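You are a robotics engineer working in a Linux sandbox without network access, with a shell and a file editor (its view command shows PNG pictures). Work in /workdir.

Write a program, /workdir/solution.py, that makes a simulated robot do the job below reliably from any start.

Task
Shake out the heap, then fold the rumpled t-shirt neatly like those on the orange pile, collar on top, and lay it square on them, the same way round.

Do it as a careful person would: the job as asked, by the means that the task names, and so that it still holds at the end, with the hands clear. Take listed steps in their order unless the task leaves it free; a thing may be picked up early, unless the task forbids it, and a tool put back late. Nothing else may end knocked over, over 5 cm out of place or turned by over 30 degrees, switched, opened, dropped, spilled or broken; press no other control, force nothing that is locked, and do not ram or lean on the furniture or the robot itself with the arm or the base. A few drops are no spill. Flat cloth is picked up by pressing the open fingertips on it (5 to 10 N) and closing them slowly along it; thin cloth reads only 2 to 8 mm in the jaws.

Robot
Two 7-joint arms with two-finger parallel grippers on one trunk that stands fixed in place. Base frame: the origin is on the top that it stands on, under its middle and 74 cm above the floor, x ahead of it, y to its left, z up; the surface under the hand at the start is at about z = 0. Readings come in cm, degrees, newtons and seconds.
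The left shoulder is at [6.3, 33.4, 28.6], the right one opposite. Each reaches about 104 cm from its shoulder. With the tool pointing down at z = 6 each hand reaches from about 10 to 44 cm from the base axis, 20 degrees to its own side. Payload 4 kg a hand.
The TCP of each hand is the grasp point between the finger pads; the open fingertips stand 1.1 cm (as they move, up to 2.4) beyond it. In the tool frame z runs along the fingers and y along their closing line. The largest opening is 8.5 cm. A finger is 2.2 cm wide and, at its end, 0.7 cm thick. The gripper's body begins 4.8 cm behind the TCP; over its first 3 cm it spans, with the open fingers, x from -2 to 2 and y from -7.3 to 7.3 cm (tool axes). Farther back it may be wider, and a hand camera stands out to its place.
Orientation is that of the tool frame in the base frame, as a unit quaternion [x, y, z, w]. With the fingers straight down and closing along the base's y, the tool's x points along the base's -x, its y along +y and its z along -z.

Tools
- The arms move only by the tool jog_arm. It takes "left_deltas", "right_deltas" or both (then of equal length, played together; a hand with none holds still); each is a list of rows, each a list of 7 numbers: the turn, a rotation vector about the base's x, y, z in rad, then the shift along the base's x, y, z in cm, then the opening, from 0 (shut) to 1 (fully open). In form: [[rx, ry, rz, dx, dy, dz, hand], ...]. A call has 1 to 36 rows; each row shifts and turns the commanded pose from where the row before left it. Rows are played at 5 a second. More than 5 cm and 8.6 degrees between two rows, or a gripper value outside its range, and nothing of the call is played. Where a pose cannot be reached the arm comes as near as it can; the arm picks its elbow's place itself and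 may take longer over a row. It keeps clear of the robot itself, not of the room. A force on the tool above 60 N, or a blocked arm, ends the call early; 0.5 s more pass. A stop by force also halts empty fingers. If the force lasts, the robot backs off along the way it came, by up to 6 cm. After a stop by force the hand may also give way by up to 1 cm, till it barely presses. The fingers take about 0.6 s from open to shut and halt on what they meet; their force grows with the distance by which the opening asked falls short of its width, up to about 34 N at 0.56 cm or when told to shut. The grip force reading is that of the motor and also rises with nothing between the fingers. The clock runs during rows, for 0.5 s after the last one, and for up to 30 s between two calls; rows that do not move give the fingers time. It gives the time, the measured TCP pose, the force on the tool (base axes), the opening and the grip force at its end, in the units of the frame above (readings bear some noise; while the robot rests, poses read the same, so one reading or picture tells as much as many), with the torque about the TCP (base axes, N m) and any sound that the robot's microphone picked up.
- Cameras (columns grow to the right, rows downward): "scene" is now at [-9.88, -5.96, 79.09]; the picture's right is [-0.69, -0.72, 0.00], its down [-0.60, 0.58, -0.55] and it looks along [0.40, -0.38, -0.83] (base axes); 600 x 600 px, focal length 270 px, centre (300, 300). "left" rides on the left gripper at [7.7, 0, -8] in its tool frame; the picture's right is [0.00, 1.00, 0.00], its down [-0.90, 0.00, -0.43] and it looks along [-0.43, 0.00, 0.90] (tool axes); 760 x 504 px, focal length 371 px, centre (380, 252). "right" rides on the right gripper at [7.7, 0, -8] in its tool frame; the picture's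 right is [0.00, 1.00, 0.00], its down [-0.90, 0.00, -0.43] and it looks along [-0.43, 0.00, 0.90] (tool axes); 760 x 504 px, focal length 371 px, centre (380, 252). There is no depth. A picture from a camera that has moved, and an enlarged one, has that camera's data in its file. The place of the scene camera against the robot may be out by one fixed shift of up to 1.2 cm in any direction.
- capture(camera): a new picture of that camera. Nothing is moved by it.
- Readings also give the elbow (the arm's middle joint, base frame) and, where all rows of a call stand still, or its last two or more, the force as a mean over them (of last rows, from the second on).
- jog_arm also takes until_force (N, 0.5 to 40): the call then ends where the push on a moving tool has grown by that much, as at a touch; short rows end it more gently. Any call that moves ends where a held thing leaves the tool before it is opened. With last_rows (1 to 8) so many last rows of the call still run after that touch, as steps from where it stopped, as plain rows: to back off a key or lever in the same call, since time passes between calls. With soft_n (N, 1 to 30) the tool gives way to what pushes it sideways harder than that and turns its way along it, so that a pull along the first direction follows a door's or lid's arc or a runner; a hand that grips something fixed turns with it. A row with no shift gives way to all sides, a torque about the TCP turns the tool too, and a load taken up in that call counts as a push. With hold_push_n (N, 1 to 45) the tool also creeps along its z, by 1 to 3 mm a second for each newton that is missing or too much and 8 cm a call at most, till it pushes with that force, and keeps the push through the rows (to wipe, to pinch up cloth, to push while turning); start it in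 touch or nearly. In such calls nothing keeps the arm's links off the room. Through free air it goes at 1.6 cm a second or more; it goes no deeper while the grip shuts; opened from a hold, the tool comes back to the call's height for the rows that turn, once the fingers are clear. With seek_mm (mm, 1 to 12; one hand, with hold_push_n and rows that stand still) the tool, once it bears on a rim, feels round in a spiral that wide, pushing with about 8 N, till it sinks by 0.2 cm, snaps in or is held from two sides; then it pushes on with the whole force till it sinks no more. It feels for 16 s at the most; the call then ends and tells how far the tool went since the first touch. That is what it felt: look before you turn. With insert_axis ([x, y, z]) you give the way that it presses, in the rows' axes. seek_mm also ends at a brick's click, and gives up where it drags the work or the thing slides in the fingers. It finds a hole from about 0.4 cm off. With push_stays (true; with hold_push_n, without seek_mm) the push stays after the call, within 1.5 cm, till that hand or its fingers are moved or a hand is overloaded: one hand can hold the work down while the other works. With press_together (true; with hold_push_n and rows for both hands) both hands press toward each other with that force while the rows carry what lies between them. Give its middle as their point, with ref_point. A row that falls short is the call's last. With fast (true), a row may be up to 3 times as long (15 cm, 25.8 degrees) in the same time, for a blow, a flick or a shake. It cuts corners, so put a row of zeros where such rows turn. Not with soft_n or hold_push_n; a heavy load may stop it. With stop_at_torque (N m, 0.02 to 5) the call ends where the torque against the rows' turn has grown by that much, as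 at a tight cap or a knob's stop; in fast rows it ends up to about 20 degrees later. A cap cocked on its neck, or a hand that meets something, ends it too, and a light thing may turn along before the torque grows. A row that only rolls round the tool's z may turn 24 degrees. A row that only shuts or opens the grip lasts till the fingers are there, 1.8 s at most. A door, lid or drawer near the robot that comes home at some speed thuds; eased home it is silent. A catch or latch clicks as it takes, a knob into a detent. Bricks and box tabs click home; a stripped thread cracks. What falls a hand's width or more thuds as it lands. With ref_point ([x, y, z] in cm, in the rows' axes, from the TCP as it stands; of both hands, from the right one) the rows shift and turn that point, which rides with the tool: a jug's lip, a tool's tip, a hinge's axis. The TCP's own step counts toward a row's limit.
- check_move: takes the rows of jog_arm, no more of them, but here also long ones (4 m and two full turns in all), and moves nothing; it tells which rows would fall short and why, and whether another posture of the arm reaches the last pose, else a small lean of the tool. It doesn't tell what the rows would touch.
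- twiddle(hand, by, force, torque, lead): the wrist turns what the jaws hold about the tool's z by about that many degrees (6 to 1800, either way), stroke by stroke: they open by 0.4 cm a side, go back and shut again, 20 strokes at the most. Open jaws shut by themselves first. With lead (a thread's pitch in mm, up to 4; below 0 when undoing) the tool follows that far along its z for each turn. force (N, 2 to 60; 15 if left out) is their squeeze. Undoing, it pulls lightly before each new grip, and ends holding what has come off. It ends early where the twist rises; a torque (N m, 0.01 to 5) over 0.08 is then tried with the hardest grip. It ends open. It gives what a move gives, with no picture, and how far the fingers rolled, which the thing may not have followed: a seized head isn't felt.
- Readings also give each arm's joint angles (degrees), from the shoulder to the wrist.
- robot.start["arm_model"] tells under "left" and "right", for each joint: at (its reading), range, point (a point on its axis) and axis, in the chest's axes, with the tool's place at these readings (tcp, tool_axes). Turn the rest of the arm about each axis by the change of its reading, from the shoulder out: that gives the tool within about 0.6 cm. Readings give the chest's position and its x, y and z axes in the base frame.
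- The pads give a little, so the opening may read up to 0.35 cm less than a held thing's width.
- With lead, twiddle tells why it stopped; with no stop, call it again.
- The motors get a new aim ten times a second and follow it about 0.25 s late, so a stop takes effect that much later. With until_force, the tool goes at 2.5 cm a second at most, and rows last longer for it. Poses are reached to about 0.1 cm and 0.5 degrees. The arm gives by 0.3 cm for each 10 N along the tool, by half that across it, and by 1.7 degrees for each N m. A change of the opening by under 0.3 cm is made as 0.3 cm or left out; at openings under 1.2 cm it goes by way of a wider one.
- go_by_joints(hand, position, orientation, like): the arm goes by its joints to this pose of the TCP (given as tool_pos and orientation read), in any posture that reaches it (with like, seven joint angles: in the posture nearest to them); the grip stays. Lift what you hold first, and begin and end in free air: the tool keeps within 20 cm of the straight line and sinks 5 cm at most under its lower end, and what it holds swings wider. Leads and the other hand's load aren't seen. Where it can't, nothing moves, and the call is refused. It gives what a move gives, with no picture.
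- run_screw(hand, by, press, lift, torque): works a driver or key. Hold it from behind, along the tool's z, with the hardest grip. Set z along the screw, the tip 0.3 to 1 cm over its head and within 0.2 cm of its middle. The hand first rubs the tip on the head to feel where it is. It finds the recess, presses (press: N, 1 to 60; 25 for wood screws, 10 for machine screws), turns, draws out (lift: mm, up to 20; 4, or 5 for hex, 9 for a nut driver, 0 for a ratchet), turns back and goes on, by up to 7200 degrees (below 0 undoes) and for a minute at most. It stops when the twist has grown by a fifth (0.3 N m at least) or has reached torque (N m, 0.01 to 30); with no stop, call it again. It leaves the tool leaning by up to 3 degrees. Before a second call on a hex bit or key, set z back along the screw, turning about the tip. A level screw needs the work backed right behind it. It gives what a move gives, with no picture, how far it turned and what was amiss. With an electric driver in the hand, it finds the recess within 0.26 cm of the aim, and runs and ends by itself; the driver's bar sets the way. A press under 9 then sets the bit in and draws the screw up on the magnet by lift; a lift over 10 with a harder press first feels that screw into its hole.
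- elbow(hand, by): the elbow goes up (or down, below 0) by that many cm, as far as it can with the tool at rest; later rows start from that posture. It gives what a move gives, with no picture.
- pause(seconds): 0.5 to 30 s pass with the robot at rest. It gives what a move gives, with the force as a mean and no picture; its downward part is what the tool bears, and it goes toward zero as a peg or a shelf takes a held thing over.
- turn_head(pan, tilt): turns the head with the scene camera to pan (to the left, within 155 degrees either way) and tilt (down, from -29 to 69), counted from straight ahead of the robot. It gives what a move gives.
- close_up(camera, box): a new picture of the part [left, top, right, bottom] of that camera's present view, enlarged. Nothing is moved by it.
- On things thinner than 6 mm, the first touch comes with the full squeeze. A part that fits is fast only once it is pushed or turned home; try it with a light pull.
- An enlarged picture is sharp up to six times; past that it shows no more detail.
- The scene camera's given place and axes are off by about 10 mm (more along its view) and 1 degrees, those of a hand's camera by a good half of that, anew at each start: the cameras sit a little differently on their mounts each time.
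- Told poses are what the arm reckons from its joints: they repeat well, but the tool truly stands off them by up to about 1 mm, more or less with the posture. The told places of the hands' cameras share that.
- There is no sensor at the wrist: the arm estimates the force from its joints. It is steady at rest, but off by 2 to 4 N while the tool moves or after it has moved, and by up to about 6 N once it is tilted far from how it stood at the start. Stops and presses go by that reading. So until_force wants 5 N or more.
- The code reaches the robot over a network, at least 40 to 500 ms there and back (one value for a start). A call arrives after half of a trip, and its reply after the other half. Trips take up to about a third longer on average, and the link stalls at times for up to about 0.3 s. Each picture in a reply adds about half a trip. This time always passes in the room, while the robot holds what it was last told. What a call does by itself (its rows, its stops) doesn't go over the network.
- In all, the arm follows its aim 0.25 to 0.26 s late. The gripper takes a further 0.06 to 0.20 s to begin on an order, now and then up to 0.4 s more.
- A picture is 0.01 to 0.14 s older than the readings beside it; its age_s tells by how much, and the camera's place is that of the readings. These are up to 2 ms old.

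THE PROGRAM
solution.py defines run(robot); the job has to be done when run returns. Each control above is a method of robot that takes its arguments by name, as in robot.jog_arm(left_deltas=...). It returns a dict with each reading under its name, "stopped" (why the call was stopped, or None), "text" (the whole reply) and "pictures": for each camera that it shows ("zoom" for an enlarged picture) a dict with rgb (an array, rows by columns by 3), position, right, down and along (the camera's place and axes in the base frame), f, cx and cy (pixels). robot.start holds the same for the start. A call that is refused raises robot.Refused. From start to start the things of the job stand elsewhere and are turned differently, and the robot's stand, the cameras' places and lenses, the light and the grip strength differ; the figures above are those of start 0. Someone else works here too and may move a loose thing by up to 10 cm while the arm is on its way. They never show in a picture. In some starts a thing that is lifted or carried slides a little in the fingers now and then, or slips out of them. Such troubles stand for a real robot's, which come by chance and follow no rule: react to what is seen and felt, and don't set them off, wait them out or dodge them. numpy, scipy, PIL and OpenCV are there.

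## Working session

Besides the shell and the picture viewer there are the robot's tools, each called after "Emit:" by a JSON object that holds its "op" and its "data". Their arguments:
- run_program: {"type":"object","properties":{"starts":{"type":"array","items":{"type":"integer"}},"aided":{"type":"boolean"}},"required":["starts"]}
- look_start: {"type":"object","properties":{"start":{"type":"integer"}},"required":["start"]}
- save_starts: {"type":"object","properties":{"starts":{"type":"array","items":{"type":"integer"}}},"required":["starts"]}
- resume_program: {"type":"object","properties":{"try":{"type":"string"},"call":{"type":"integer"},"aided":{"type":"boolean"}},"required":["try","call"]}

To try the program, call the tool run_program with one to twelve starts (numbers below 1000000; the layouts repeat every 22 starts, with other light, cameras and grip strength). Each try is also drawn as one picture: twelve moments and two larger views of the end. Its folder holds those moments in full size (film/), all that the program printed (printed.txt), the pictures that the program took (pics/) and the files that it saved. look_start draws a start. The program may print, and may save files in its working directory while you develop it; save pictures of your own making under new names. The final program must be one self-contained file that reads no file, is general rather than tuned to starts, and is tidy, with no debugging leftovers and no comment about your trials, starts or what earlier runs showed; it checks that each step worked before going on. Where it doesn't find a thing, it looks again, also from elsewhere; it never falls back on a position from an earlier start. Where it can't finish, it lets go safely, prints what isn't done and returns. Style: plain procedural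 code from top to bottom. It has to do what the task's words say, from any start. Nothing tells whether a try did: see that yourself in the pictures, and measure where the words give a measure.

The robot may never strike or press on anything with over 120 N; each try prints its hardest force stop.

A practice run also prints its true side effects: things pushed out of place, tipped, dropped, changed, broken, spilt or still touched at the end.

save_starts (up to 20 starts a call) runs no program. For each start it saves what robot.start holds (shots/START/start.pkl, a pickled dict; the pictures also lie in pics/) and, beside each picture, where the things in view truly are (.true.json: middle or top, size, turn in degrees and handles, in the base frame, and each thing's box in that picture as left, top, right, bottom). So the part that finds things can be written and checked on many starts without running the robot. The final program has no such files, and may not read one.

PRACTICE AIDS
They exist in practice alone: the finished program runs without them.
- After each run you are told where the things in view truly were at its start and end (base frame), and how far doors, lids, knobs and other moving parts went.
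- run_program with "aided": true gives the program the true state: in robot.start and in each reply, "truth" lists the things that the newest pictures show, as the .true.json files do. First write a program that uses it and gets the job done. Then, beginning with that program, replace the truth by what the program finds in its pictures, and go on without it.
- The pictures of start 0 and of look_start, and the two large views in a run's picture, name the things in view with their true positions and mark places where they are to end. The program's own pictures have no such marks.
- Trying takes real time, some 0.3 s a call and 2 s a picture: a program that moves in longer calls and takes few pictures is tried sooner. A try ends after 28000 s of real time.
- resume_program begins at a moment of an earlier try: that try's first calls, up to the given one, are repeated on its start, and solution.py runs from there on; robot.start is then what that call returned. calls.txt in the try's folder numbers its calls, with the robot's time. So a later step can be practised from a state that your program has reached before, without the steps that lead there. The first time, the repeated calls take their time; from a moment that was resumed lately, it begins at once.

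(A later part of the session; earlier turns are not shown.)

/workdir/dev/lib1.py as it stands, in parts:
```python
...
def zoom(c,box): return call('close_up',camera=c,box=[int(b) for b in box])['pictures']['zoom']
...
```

```bash
cd /workdir; ls -la --time-style=full-iso runs/022_start*/printed.txt | awk '{print $7,$9}'; for s in 113 114; do ls runs/022_start$s; done; head -12 runs/022_start113/printed.txt; head -5 runs/022_start113/calls.txt | cut -c1-400; python3 - <<'E'
import glob
from PIL import Image, ImageDraw
W=Image.new('RGB',(4*480,3*400))
for k,d in enumerate(sorted(glob.glob('/workdir/runs/022_start*'))):
    p=[p for p in sorted(glob.glob(d+'/pics/*.png'),key=lambda p:int(p.split('/')[-1].split('_')[0])) if 'left' in p or 'right' in p][-1]
    im=Image.open(p).convert('RGB').crop((130,0,630,420)).resize((476,396)); ImageDraw.Draw(im).text((4,4),d[-3:]+' '+p.split('/')[-1],fill='yellow',font_size=20); W.paste(im,(k%4*480,k//4*400))
W.save('/workdir/view/m.png')
E
```

```text
05:22:06.171698950 runs/022_start105/printed.txt
06:51:37.779457717 runs/022_start106/printed.txt
07:41:11.667324163 runs/022_start107/printed.txt
05:16:45.231713363 runs/022_start108/printed.txt
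05:06:13.115741751 runs/022_start109/printed.txt
05:39:23.407652369 runs/022_start110/printed.txt
06:43:58.479478344 runs/022_start111/printed.txt
07:12:40.059401030 runs/022_start112/printed.txt
07:44:10.051316152 runs/022_start113/printed.txt
07:45:52.027311573 runs/022_start114/printed.txt
07:43:00.031319297 runs/022_start115/printed.txt
08:04:33.563261206 runs/022_start116/printed.txt
calls.txt
film
film.png
pics
printed.txt
solution.py
calls.txt
film
film.png
pics
printed.txt
solution.py
Trying again: an arm would come too near something.
Starting over: the sides are not folded neatly.
Trying again: the shirt's tip was not caught.
Trying again: no clear way for the hands.
Trying again: no clear way for the hands.
Starting over: no clear way for the hands.
Trying again: the fingers did not shut on cloth.
Trying again: an arm would come too near something.
Trying again: an arm would come too near something.
Starting over: an arm would come too near something.
Trying again: an arm would come too near something.
Trying again: an arm would come too near something.
1 4.1 s jog_arm
2 4.1 s capture
3 4.2 s capture
4 5.4 s turn_head
5 5.4 s capture
```

View /workdir/view/m.png

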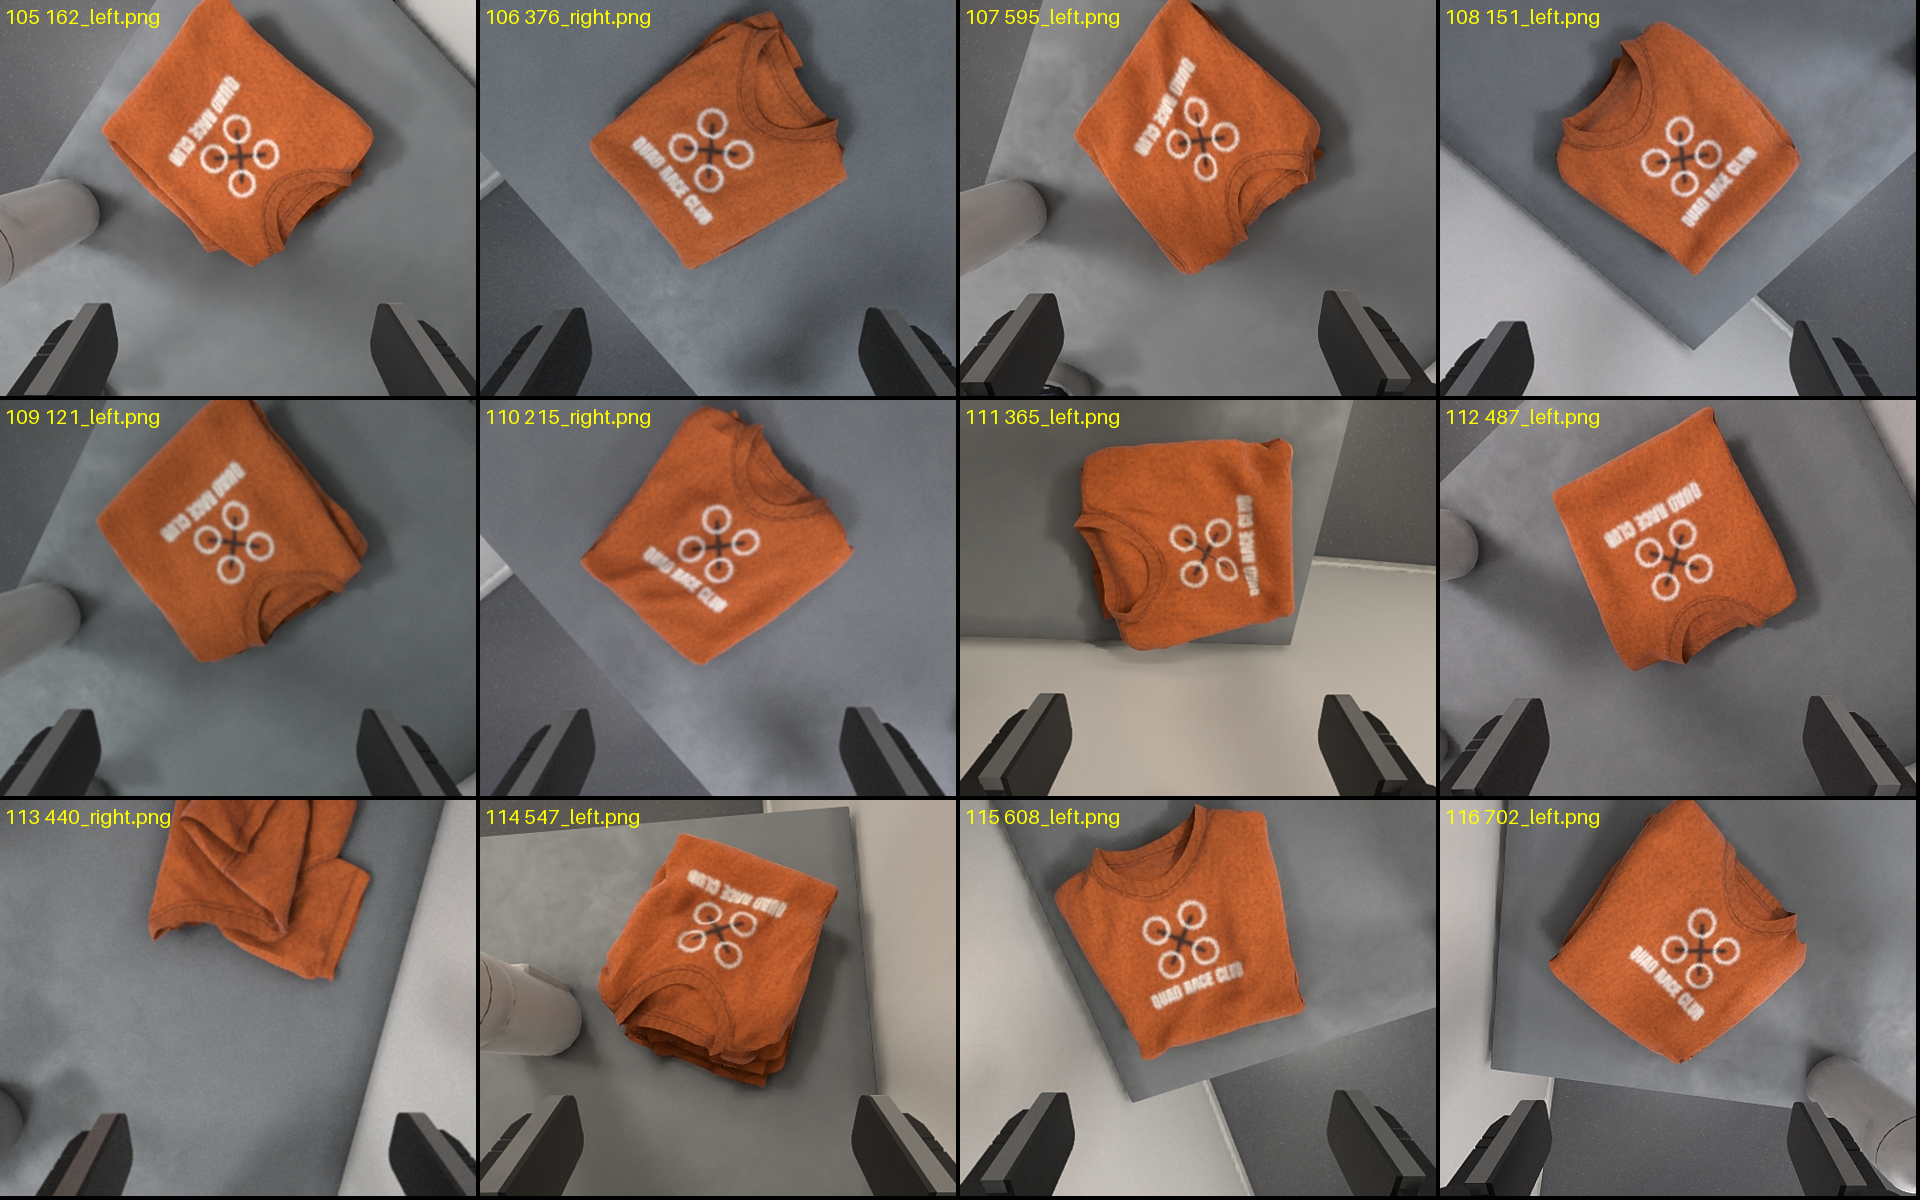

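```bash
cd /workdir; cp solution.py /tmp/tested_v1.py; awk '{printf "%s:%s:%s ",$1,$2,substr($4,1,5)} NR==130{exit}' runs/022_start114/calls.txt; echo; echo; awk 'NR>355&&NR<440{printf "%s:%s:%s ",$1,$2,substr($4,1,5)}' runs/022_start113/calls.txt; echo; tail -22 runs/022_start113/calls.txt | tr '\n' ' '; ls runs/022_start113/pics | grep png | sort -n | sed -n '55,100p' | tr '\n' ' '; ls runs/022_start114/pics | grep png | sort -n | head -50| tr '\n' ' '; ls runs/022_start114/film; grep -v -e jog_arm -e capture -e close_up -e turn_head -e go_by -e elbow runs/022_start11[34]/calls.txt | head
```

```text
1:4.2:jog_a 2:4.4:captu 3:4.6:captu 4:5.9:turn_ 5:6.1:captu 6:8.0:go_by 7:11.0:jog_a 8:11.1:captu 9:11.3:captu 10:12.8:turn_ 11:12.9:captu 12:20.1:jog_a 13:20.2:captu 14:55.7:go_by 15:58.8:jog_a 16:58.9:close 17:61.9:jog_a 18:68.7:jog_a 19:70.2:jog_a 20:72.2:jog_a 21:76.4:jog_a 22:80.2:jog_a 23:83.0:jog_a 24:86.2:jog_a 25:86.4:close 26:90.7:jog_a 27:94.1:go_by 28:100.0:go_by 29:103.4:jog_a 30:104.8:jog_a 31:108.3:jog_a 32:110.8:jog_a 33:114.6:jog_a 34:120.8:jog_a 35:124.0:jog_a 36:126.7:go_by 37:131.8:jog_a 38:131.9:captu 39:138.2:go_by 40:141.3:jog_a 41:142.4:jog_a 42:145.9:jog_a 43:155.8:jog_a 44:158.7:jog_a 45:160.6:jog_a 46:161.5:jog_a 47:162.3:jog_a 48:163.8:jog_a 49:166.8:jog_a 50:173.9:jog_a 51:175.7:jog_a 52:179.1:jog_a 53:179.3:close 54:188.3:go_by 55:192.4:jog_a 56:194.1:jog_a 57:197.7:jog_a 58:200.7:jog_a 59:203.8:jog_a 60:204.7:jog_a 61:205.6:jog_a 62:206.4:jog_a 63:207.3:jog_a 64:210.9:jog_a 65:212.5:jog_a 66:212.6:close 67:219.8:jog_a 68:222.1:go_by 69:226.3:jog_a 70:228.0:go_by 71:229.6:jog_a 72:233.6:jog_a 73:235.2:jog_a 74:238.7:elbow 75:241.6:jog_a 76:243.5:jog_a 77:247.9:jog_a 78:248.0:close 79:250.8:jog_a 80:253.5:jog_a 81:255.1:elbow 82:259.3:jog_a 83:264.4:jog_a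 84:273.6:go_by 85:278.1:jog_a 86:279.4:jog_a 87:282.9:jog_a 88:284.8:jog_a 89:287.7:jog_a 90:292.7:jog_a 91:296.4:jog_a 92:300.8:jog_a 93:300.9:captu 94:303.1:jog_a 95:305.7:go_by 96:307.0:jog_a 97:310.5:jog_a 98:324.6:jog_a 99:327.9:jog_a 100:329.1:jog_a 101:329.9:jog_a 102:330.8:jog_a 103:331.9:jog_a 104:333.4:jog_a 105:336.5:jog_a 106:340.8:jog_a 107:342.5:jog_a 108:346.1:jog_a 109:346.2:close 110:349.6:jog_a 111:352.6:jog_a 112:353.8:jog_a 113:357.3:jog_a 114:358.8:jog_a 115:360.3:jog_a 116:363.4:jog_a 117:369.2:jog_a 118:372.4:jog_a 119:374.0:jog_a 120:374.2:captu 121:377.8:jog_a 122:379.0:jog_a 123:382.5:jog_a 124:397.9:jog_a 125:401.0:go_by 126:404.6:jog_a 127:405.8:jog_a 128:406.6:jog_a 129:407.5:jog_a 130:408.4:jog_a 

356:926.7:jog_a 357:928.5:jog_a 358:930.0:jog_a 359:933.3:jog_a 360:938.8:jog_a 361:941.8:jog_a 362:943.5:jog_a 363:943.5:captu 364:948.2:jog_a 365:949.4:jog_a 366:952.8:jog_a 367:955.5:go_by 368:957.7:jog_a 369:960.6:jog_a 370:961.7:jog_a 371:962.5:jog_a 372:963.3:jog_a 373:964.0:jog_a 374:964.9:jog_a 375:966.1:jog_a 376:969.1:jog_a 377:973.3:jog_a 378:974.9:jog_a 379:978.5:jog_a 380:978.6:close 381:983.1:jog_a 382:985.0:jog_a 383:988.4:jog_a 384:990.4:jog_a 385:991.9:jog_a 386:994.7:jog_a 387:1000.2:jog_a 388:1003.2:jog_a 389:1004.5:jog_a 390:1004.6:captu 391:1008.8:jog_a 392:1009.9:jog_a 393:1013.3:jog_a 394:1016.4:jog_a 395:1019.1:jog_a 396:1020.2:jog_a 397:1020.9:jog_a 398:1021.8:jog_a 399:1022.6:jog_a 400:1023.4:jog_a 401:1024.3:jog_a 402:1025.1:jog_a 403:1026.0:jog_a 404:1029.1:jog_a 405:1031.6:jog_a 406:1034.3:jog_a 407:1036.6:jog_a 408:1039.5:jog_a 409:1039.6:close 410:1047.1:jog_a 411:1049.3:jog_a 412:1052.8:jog_a 413:1054.9:jog_a 414:1057.7:jog_a 415:1059.3:jog_a 416:1060.1:jog_a 417:1060.8:jog_a 418:1061.6:jog_a 419:1065.0:jog_a 420:1066.4:jog_a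 421:1066.5:close 422:1073.3:jog_a 423:1077.7:jog_a 424:1080.1:jog_a 425:1085.5:jog_a 426:1089.0:jog_a 427:1090.6:jog_a 428:1094.6:jog_a 429:1094.7:close 430:1099.6:jog_a 431:1100.9:jog_a 432:1104.4:jog_a 433:1108.3:jog_a 434:1109.9:jog_a 435:1112.0:jog_a 436:1112.1:close 437:1116.7:jog_a 438:1119.7:go_by 439:1122.3:jog_a 
829 2595.9 s jog_arm 830 2601.8 s jog_arm 831 2604.3 s jog_arm 832 2605.1 s elbow 833 2606.0 s elbow 834 2608.9 s jog_arm 835 2614.4 s jog_arm 836 2620.8 s jog_arm 837 2627.1 s jog_arm 838 2630.1 s jog_arm 839 2630.9 s elbow 840 2632.9 s jog_arm 841 2636.9 s jog_arm 842 2643.4 s jog_arm 843 2650.2 s jog_arm 844 2651.8 s elbow 845 2654.5 s jog_arm 846 2658.4 s jog_arm 847 2663.6 s jog_arm 848 2667.5 s jog_arm 849 2669.7 s jog_arm 850 2670.5 s elbow 000_left.png 000_right.png 000_scene.png 002_left.png 003_right.png 006_scene.png 009_left.png 011_right.png 013_scene.png 016_left.png 020_zoom.png 033_zoom.png 052_left.png 071_zoom.png 087_zoom.png 101_zoom.png 119_left.png 138_zoom.png 150_left.png 174_zoom.png 185_left.png 203_zoom.png 215_zoom.png 226_zoom.png 239_left.png 257_zoom.png 268_left.png 292_zoom.png 306_zoom.png 315_zoom.png 317_zoom.png 329_zoom.png 338_zoom.png 352_zoom.png 361_zoom.png 363_zoom.png 375_zoom.png 383_zoom.png 394_left.png 410_zoom.png 419_left.png 445_zoom.png 457_left.png 479_zoom.png 491_zoom.png 499_zoom.png 507_zoom.png 514_left.png 520_left.png 522_right.png 00_0s.png
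01_56s.png
02_100s.png
03_156s.png
04_226s.png
05_328s.png
06_472s.png
07_659s.png
08_907s.png
09_1061s.png
10_1241s.png
11_1426s.png
```

View /workdir/runs/022_start113/film.png

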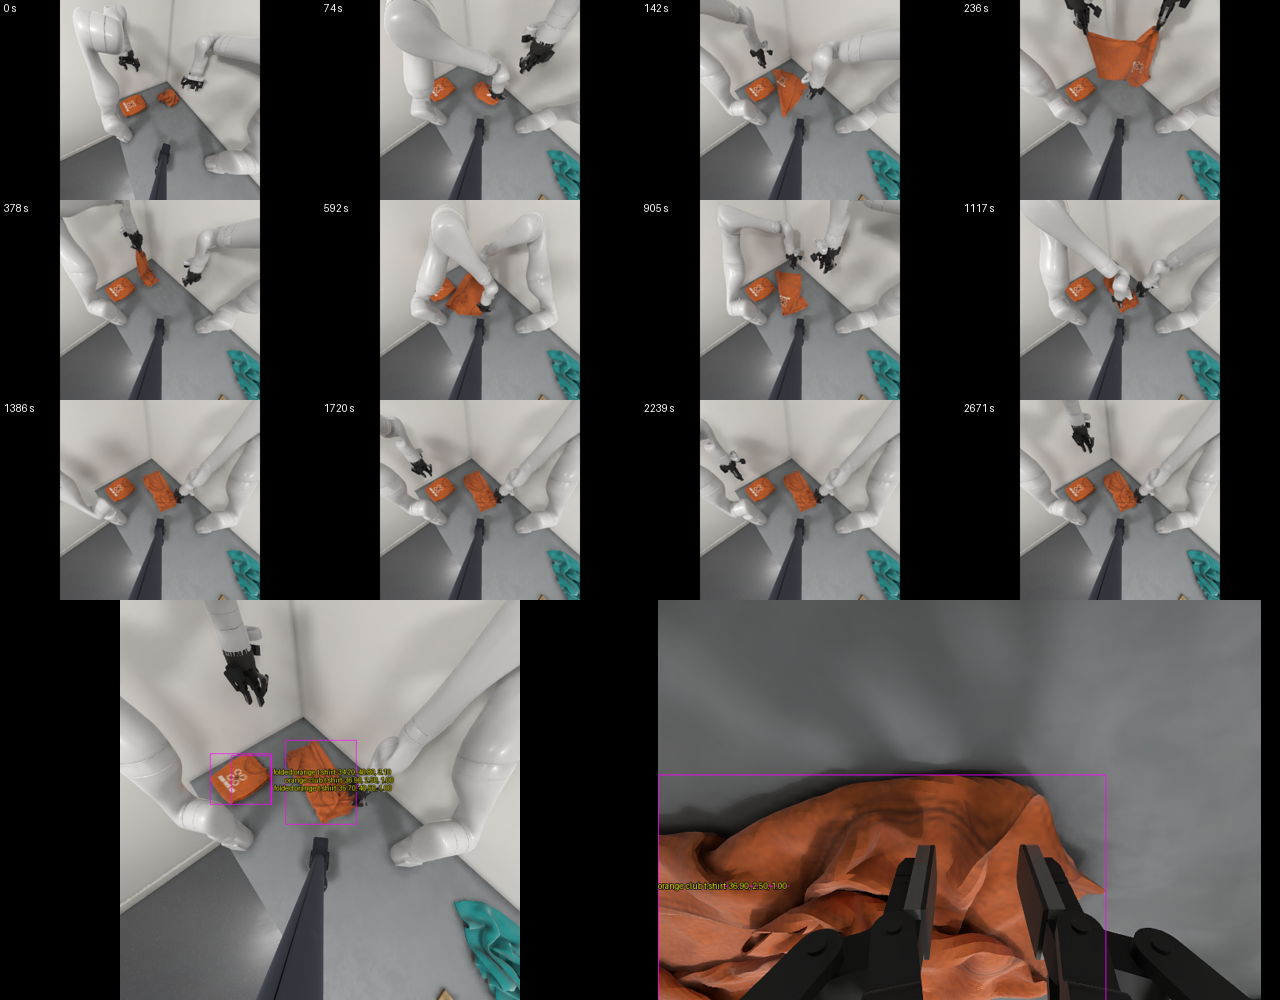

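View /workdir/runs/022_start114/film.png

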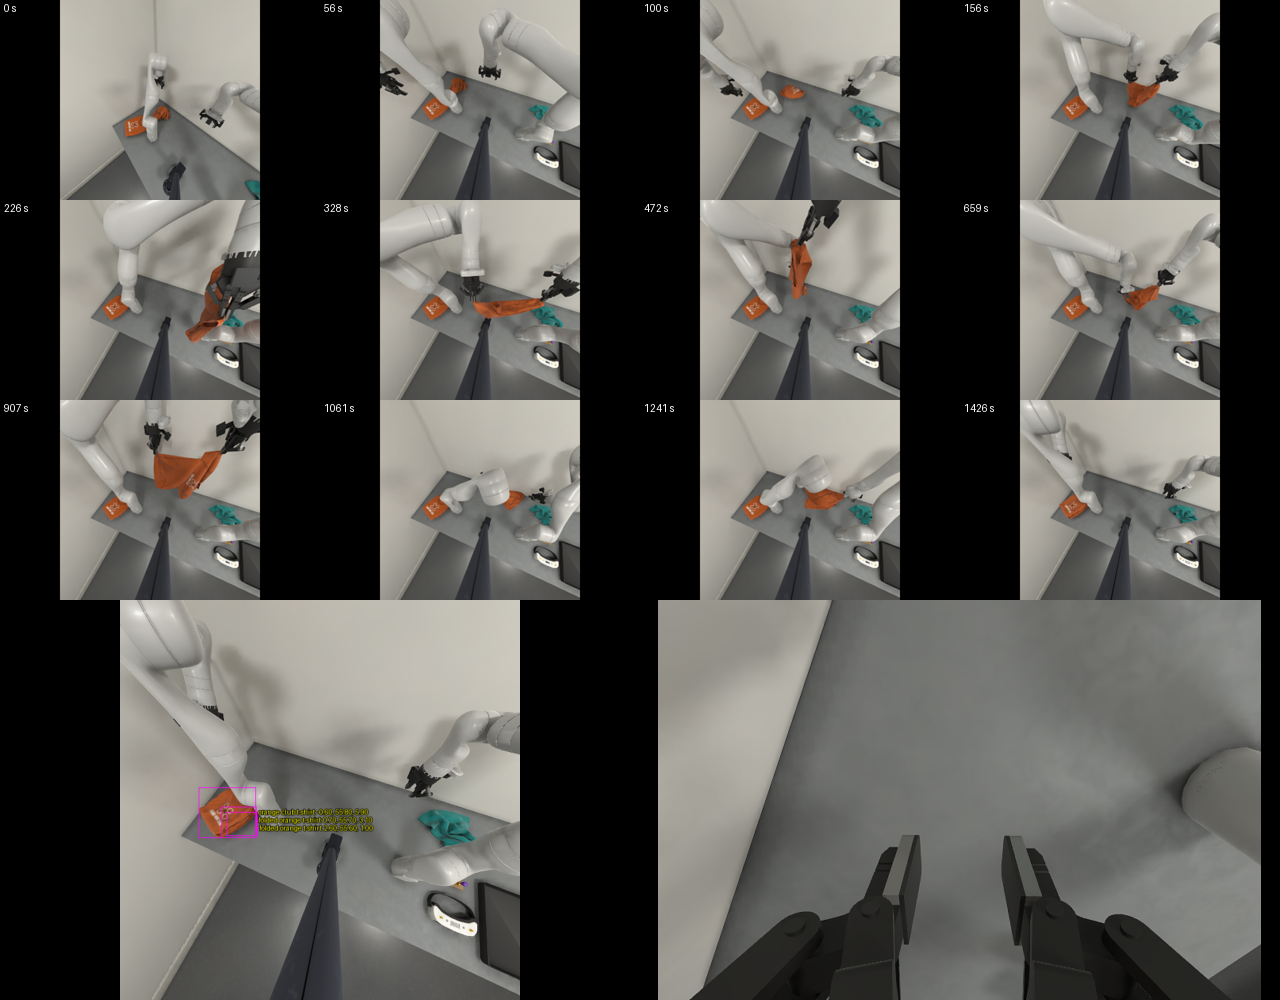

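```bash
cd /workdir; f(){ awk -v a=$2 -v b=$3 'NR>=a&&NR<=b{c=substr($4,1,1); if($4=="close_up")c="Z"; if($4=="capture")c="C"; if($4=="go_by_joints")c="G"; if($4=="elbow")c="E"; if(c=="j")c=""; if(c=="Z"||c=="C")printf "[%s%d] ",c,$1; else printf "%s%.1f ",c,$2-t} {t=$2}' runs/022_start$1/calls.txt; echo; echo; }; f 114 1 493; f 113 420 520; ls runs/022_start113/pics | grep png | sort -n | tail -8 | tr '\n' ' '; sed -n '/^def safe_rows/,/^def duration/p' solution.py | head -5
```

```text
4.2 [C2] [C3] t1.3 [C5] G1.9 3.0 [C8] [C9] t1.5 [C11] 7.2 [C13] G35.5 3.1 [Z16] 3.0 6.8 1.5 2.0 4.2 3.8 2.8 3.2 [Z25] 4.3 G3.4 G5.9 3.4 1.4 3.5 2.5 3.8 6.2 3.2 G2.7 5.1 [C38] G6.3 3.1 1.1 3.5 9.9 2.9 1.9 0.9 0.8 1.5 3.0 7.1 1.8 3.4 [Z53] G9.0 4.1 1.7 3.6 3.0 3.1 0.9 0.9 0.8 0.9 3.6 1.6 [Z66] 7.2 G2.3 4.2 G1.7 1.6 4.0 1.6 E3.5 2.9 1.9 4.4 [Z78] 2.8 2.7 E1.6 4.2 5.1 G9.2 4.5 1.3 3.5 1.9 2.9 5.0 3.7 4.4 [C93] 2.2 G2.6 1.3 3.5 14.1 3.3 1.2 0.8 0.9 1.1 1.5 3.1 4.3 1.7 3.6 [Z109] 3.4 3.0 1.2 3.5 1.5 1.5 3.1 5.8 3.2 1.6 [C120] 3.6 1.2 3.5 15.4 G3.1 3.6 1.2 0.8 0.9 0.9 1.5 3.1 5.6 1.7 15.7 1.4 1.5 1.5 1.7 4.6 [Z141] G7.1 2.0 1.2 3.5 1.9 3.1 6.2 3.3 2.7 [C151] 3.1 1.2 3.5 15.0 3.6 1.2 0.9 0.8 0.9 1.5 3.1 5.9 2.1 G4.1 3.1 [Z167] 7.8 1.7 3.6 2.6 4.5 0.9 0.9 1.0 3.6 1.5 [Z178] 7.4 5.2 1.8 2.3 E2.2 4.1 2.9 2.0 3.3 [Z188] 12.8 4.3 2.0 3.5 1.4 2.2 2.9 5.0 3.6 G4.4 2.4 [C200] 2.2 1.3 3.5 14.6 G4.9 2.3 1.2 0.9 0.8 0.9 0.9 1.3 3.1 4.5 3.3 3.9 [Z217] 4.3 1.2 3.6 1.3 1.6 3.0 6.2 3.4 1.6 [C227] 2.0 1.2 3.5 G15.5 3.2 3.5 1.2 0.8 0.9 0.9 0.8 0.8 0.9 0.9 0.8 0.9 0.9 1.4 3.2 4.6 1.8 4.3 [Z250] 6.3 G2.0 G3.2 2.3 3.6 2.3 3.7 0.9 0.8 0.9 3.5 1.5 [Z263] 7.3 4.4 1.9 6.2 3.0 1.9 3.2 [Z271] 1.5 [Z273] 5.2 1.7 3.6 2.2 G4.5 2.6 1.0 0.8 0.9 3.5 1.6 [Z285] 8.4 3.4 1.9 5.1 3.0 1.9 2.6 [Z293] 6.2 2.6 3.6 2.2 G4.6 2.6 1.0 0.9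 0.8 1.0 3.5 1.5 [Z306] 7.7 G2.5 3.5 1.8 5.7 2.8 1.8 2.8 [Z315] 2.1 [Z317] 4.1 1.7 3.5 3.1 2.5 1.1 0.8 0.9 3.3 1.5 [Z328] 8.0 3.0 1.8 5.0 3.1 1.7 2.9 [Z336] 5.2 1.4 3.4 2.1 G3.3 3.4 6.0 3.6 2.4 [C346] 4.2 1.2 3.5 13.6 2.9 1.1 0.8 0.9 1.5 3.2 7.3 1.9 G4.1 2.5 [Z361] 5.0 1.3 3.5 2.4 3.3 6.2 3.3 2.1 [C370] 2.9 1.2 3.5 G10.0 2.0 G1.3 G2.0 2.7 G3.7 G2.2 1.0 0.8 0.9 0.8 0.9 0.9 0.8 1.1 3.0 2.9 E1.0 2.2 2.2 6.0 [Z395] G16.6 1.1 2.8 1.4 3.4 1.7 3.1 6.2 3.2 2.2 [C406] 2.2 1.1 3.5 G11.8 2.0 G3.0 G2.4 3.1 1.1 1.0 0.9 0.9 0.8 0.9 0.9 1.5 3.0 6.6 1.8 3.7 [Z427] G8.4 6.2 1.6 3.6 2.1 3.4 0.9 0.9 0.9 3.4 1.5 [Z439] 7.5 3.3 1.8 5.4 3.2 1.6 3.0 [Z447] 2.4 2.2 3.6 4.3 1.7 2.9 [Z454] 4.3 2.3 3.6 4.8 1.8 5.7 [C461] 2.3 1.7 4.3 1.3 4.0 [C467] 2.4 [C469] G6.3 6.1 G2.6 E2.5 1.0 3.6 1.7 4.8 1.7 3.7 2.0 G5.4 3.9 [C483] 1.1 [C485] 7.6 1.7 4.3 1.4 1.9 [C491] 1.2 [C493] 

1.4 [Z421] 6.8 4.4 2.4 5.4 3.5 1.6 4.0 [Z429] 4.9 1.3 3.5 3.9 1.6 2.1 [Z436] 4.6 G3.0 2.6 3.5 2.0 5.4 5.3 6.1 G6.1 4.9 2.2 E0.9 3.1 4.2 7.9 8.8 G6.8 E0.9 2.1 5.1 6.7 7.2 2.9 E0.9 2.5 5.2 7.9 4.8 3.0 E0.8 2.2 5.3 6.3 7.7 2.6 E0.9 E0.8 3.0 4.1 7.0 6.3 2.8 E0.9 2.8 4.1 5.9 7.2 E1.5 1.7 4.0 5.1 4.9 2.8 E0.8 2.4 4.6 6.4 4.8 2.0 E0.8 2.8 3.4 5.6 6.2 2.6 E0.8 E0.9 2.8 4.1 5.6 7.7 2.8 E0.9 2.9 5.1 6.0 8.1 E1.6 2.4 4.0 6.7 4.4 2.3 E0.9 

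401_zoom.png 411_right.png 429_zoom.png 440_right.png 459_zoom.png 472_zoom.png 480_zoom.png 487_zoom.png def safe_rows(rows):
    """How many rows can be played before an arm comes too near the room. Elbows are raised where that helps."""
    count = len(next(iter(rows.values()))) - 1
    for hand in rows:
        for last_try in (False, True):
```

```bash
cd /workdir; cat dev/fakebot.py; python3 - <<'E'
import glob
from PIL import Image, ImageDraw
ps=sorted(glob.glob('/workdir/runs/022_start113/pics/*zoom.png'),key=lambda p:int(p.split('/')[-1].split('_')[0]))[-3:]+sorted(glob.glob('/workdir/runs/022_start113/film/*'))[7:]
W=Image.new('RGB',(4*480,2*480))
for k,p in enumerate(ps[:8]):
    im=Image.open(p).convert('RGB').resize((480,480)); ImageDraw.Draw(im).text((4,4),p.split('/')[-1],fill='blue',font_size=20); W.paste(im,(k%4*480,k//4*480))
W.save('/workdir/view/m.png')
E
```

```text
# kinematic stand-in for catching plain bugs before a real try (exec'd after solution.py)
import pickle
class Bot:
    Refused=RuntimeError
    def __init__(s,i):
        s.start=pickle.load(open(f'/workdir/shots/{i}/start.pkl','rb')); s.r={k:v for k,v in s.start.items() if k!='pictures'}; s.low=(9,None); s.resets=s.short=0
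    def jog_arm(s,**k):
        r=s.r=dict(s.r); r['stopped']=None; r['text']=''
        n=len(k.get('left_deltas',k.get('right_deltas',[]))); assert 0<n<=36
        cs={h:9 for h in HANDS}
        for i in range(n):
            P={}
            for h in HANDS:
                if h+'_deltas' in k:
                    row=k[h+'_deltas'][i]; lim=3 if k.get('fast') else 1
                    assert np.linalg.norm(row[3:6])<=5*lim and np.degrees(np.linalg.norm(row[:3]))<=8.6*lim,row
                    r[h+'_tool_pos']=list(np.add(r[h+'_tool_pos'],row[3:6])); r[h+'_orientation']=list((Rotation.from_rotvec(row[:3])*Rotation.from_quat(r[h+'_orientation'])).as_quat()); r[h+'_width']=max(row[6]*8.5,0.25)
                P[h]=poses_of(r[h+'_tool_pos'],Rotation.from_quat(r[h+'_orientation']),r[h+'_width'])[0]
                j=np.array([r[h+'_joint angles']])
                for _ in range(3): j=stepped(h,j,P[h])
                r[h+'_joint angles']=list(j[0])
                off=np.linalg.norm(chain(h,j)[2][0]-P[h][:3])
                if off>1.5 and h+'_deltas' in k: s.short=max(s.short,round(off,1))
            for h in HANDS:
                c=clearance(h,P[h],arm_shape(OTHER[h],P[OTHER[h]],np.array(r[OTHER[h]+'_joint angles']))[0],np.array(r[h+'_joint angles']))[0]
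                cs[h]=min(cs[h],round(c,1))
                if c<s.low[0] and h+'_deltas' in k: s.low=(round(c,1),h,P[h].round(),np.round(r[h+'_joint angles']))
        r['time']=round(r['time']+0.5+0.2*n,1)
        if os.environ.get('T'): print('\n   ',[f.name for f in _tb.extract_stack()][-5:-2],n,*[f'{h[0]}{P[h].round()} j{np.round(r[h+"_joint angles"])} c{cs[h]}' for h in HANDS if h+'_deltas' in k],end='')
        return r
    def go_by_joints(s,hand,position,orientation,like):
        s.r=dict(s.r); s.r[hand+'_joint angles']=like; s.r['time']+=2; s.resets+=1; return s.r
    def elbow(s,hand,by):
        s.r=dict(s.r); j=np.array([s.r[hand+'_joint angles']]); s.r['time']+=1.5; s.resets+=1
        for _ in range(12):
            j[0,2]-=np.sign(j[0,2])*min(max(abs(j[0,2])-20,0),6); j=stepped(hand,j,known.pose[hand],np.arange(7)!=2)
        s.r[hand+'_joint angles']=list(j[0]); return s.r
```

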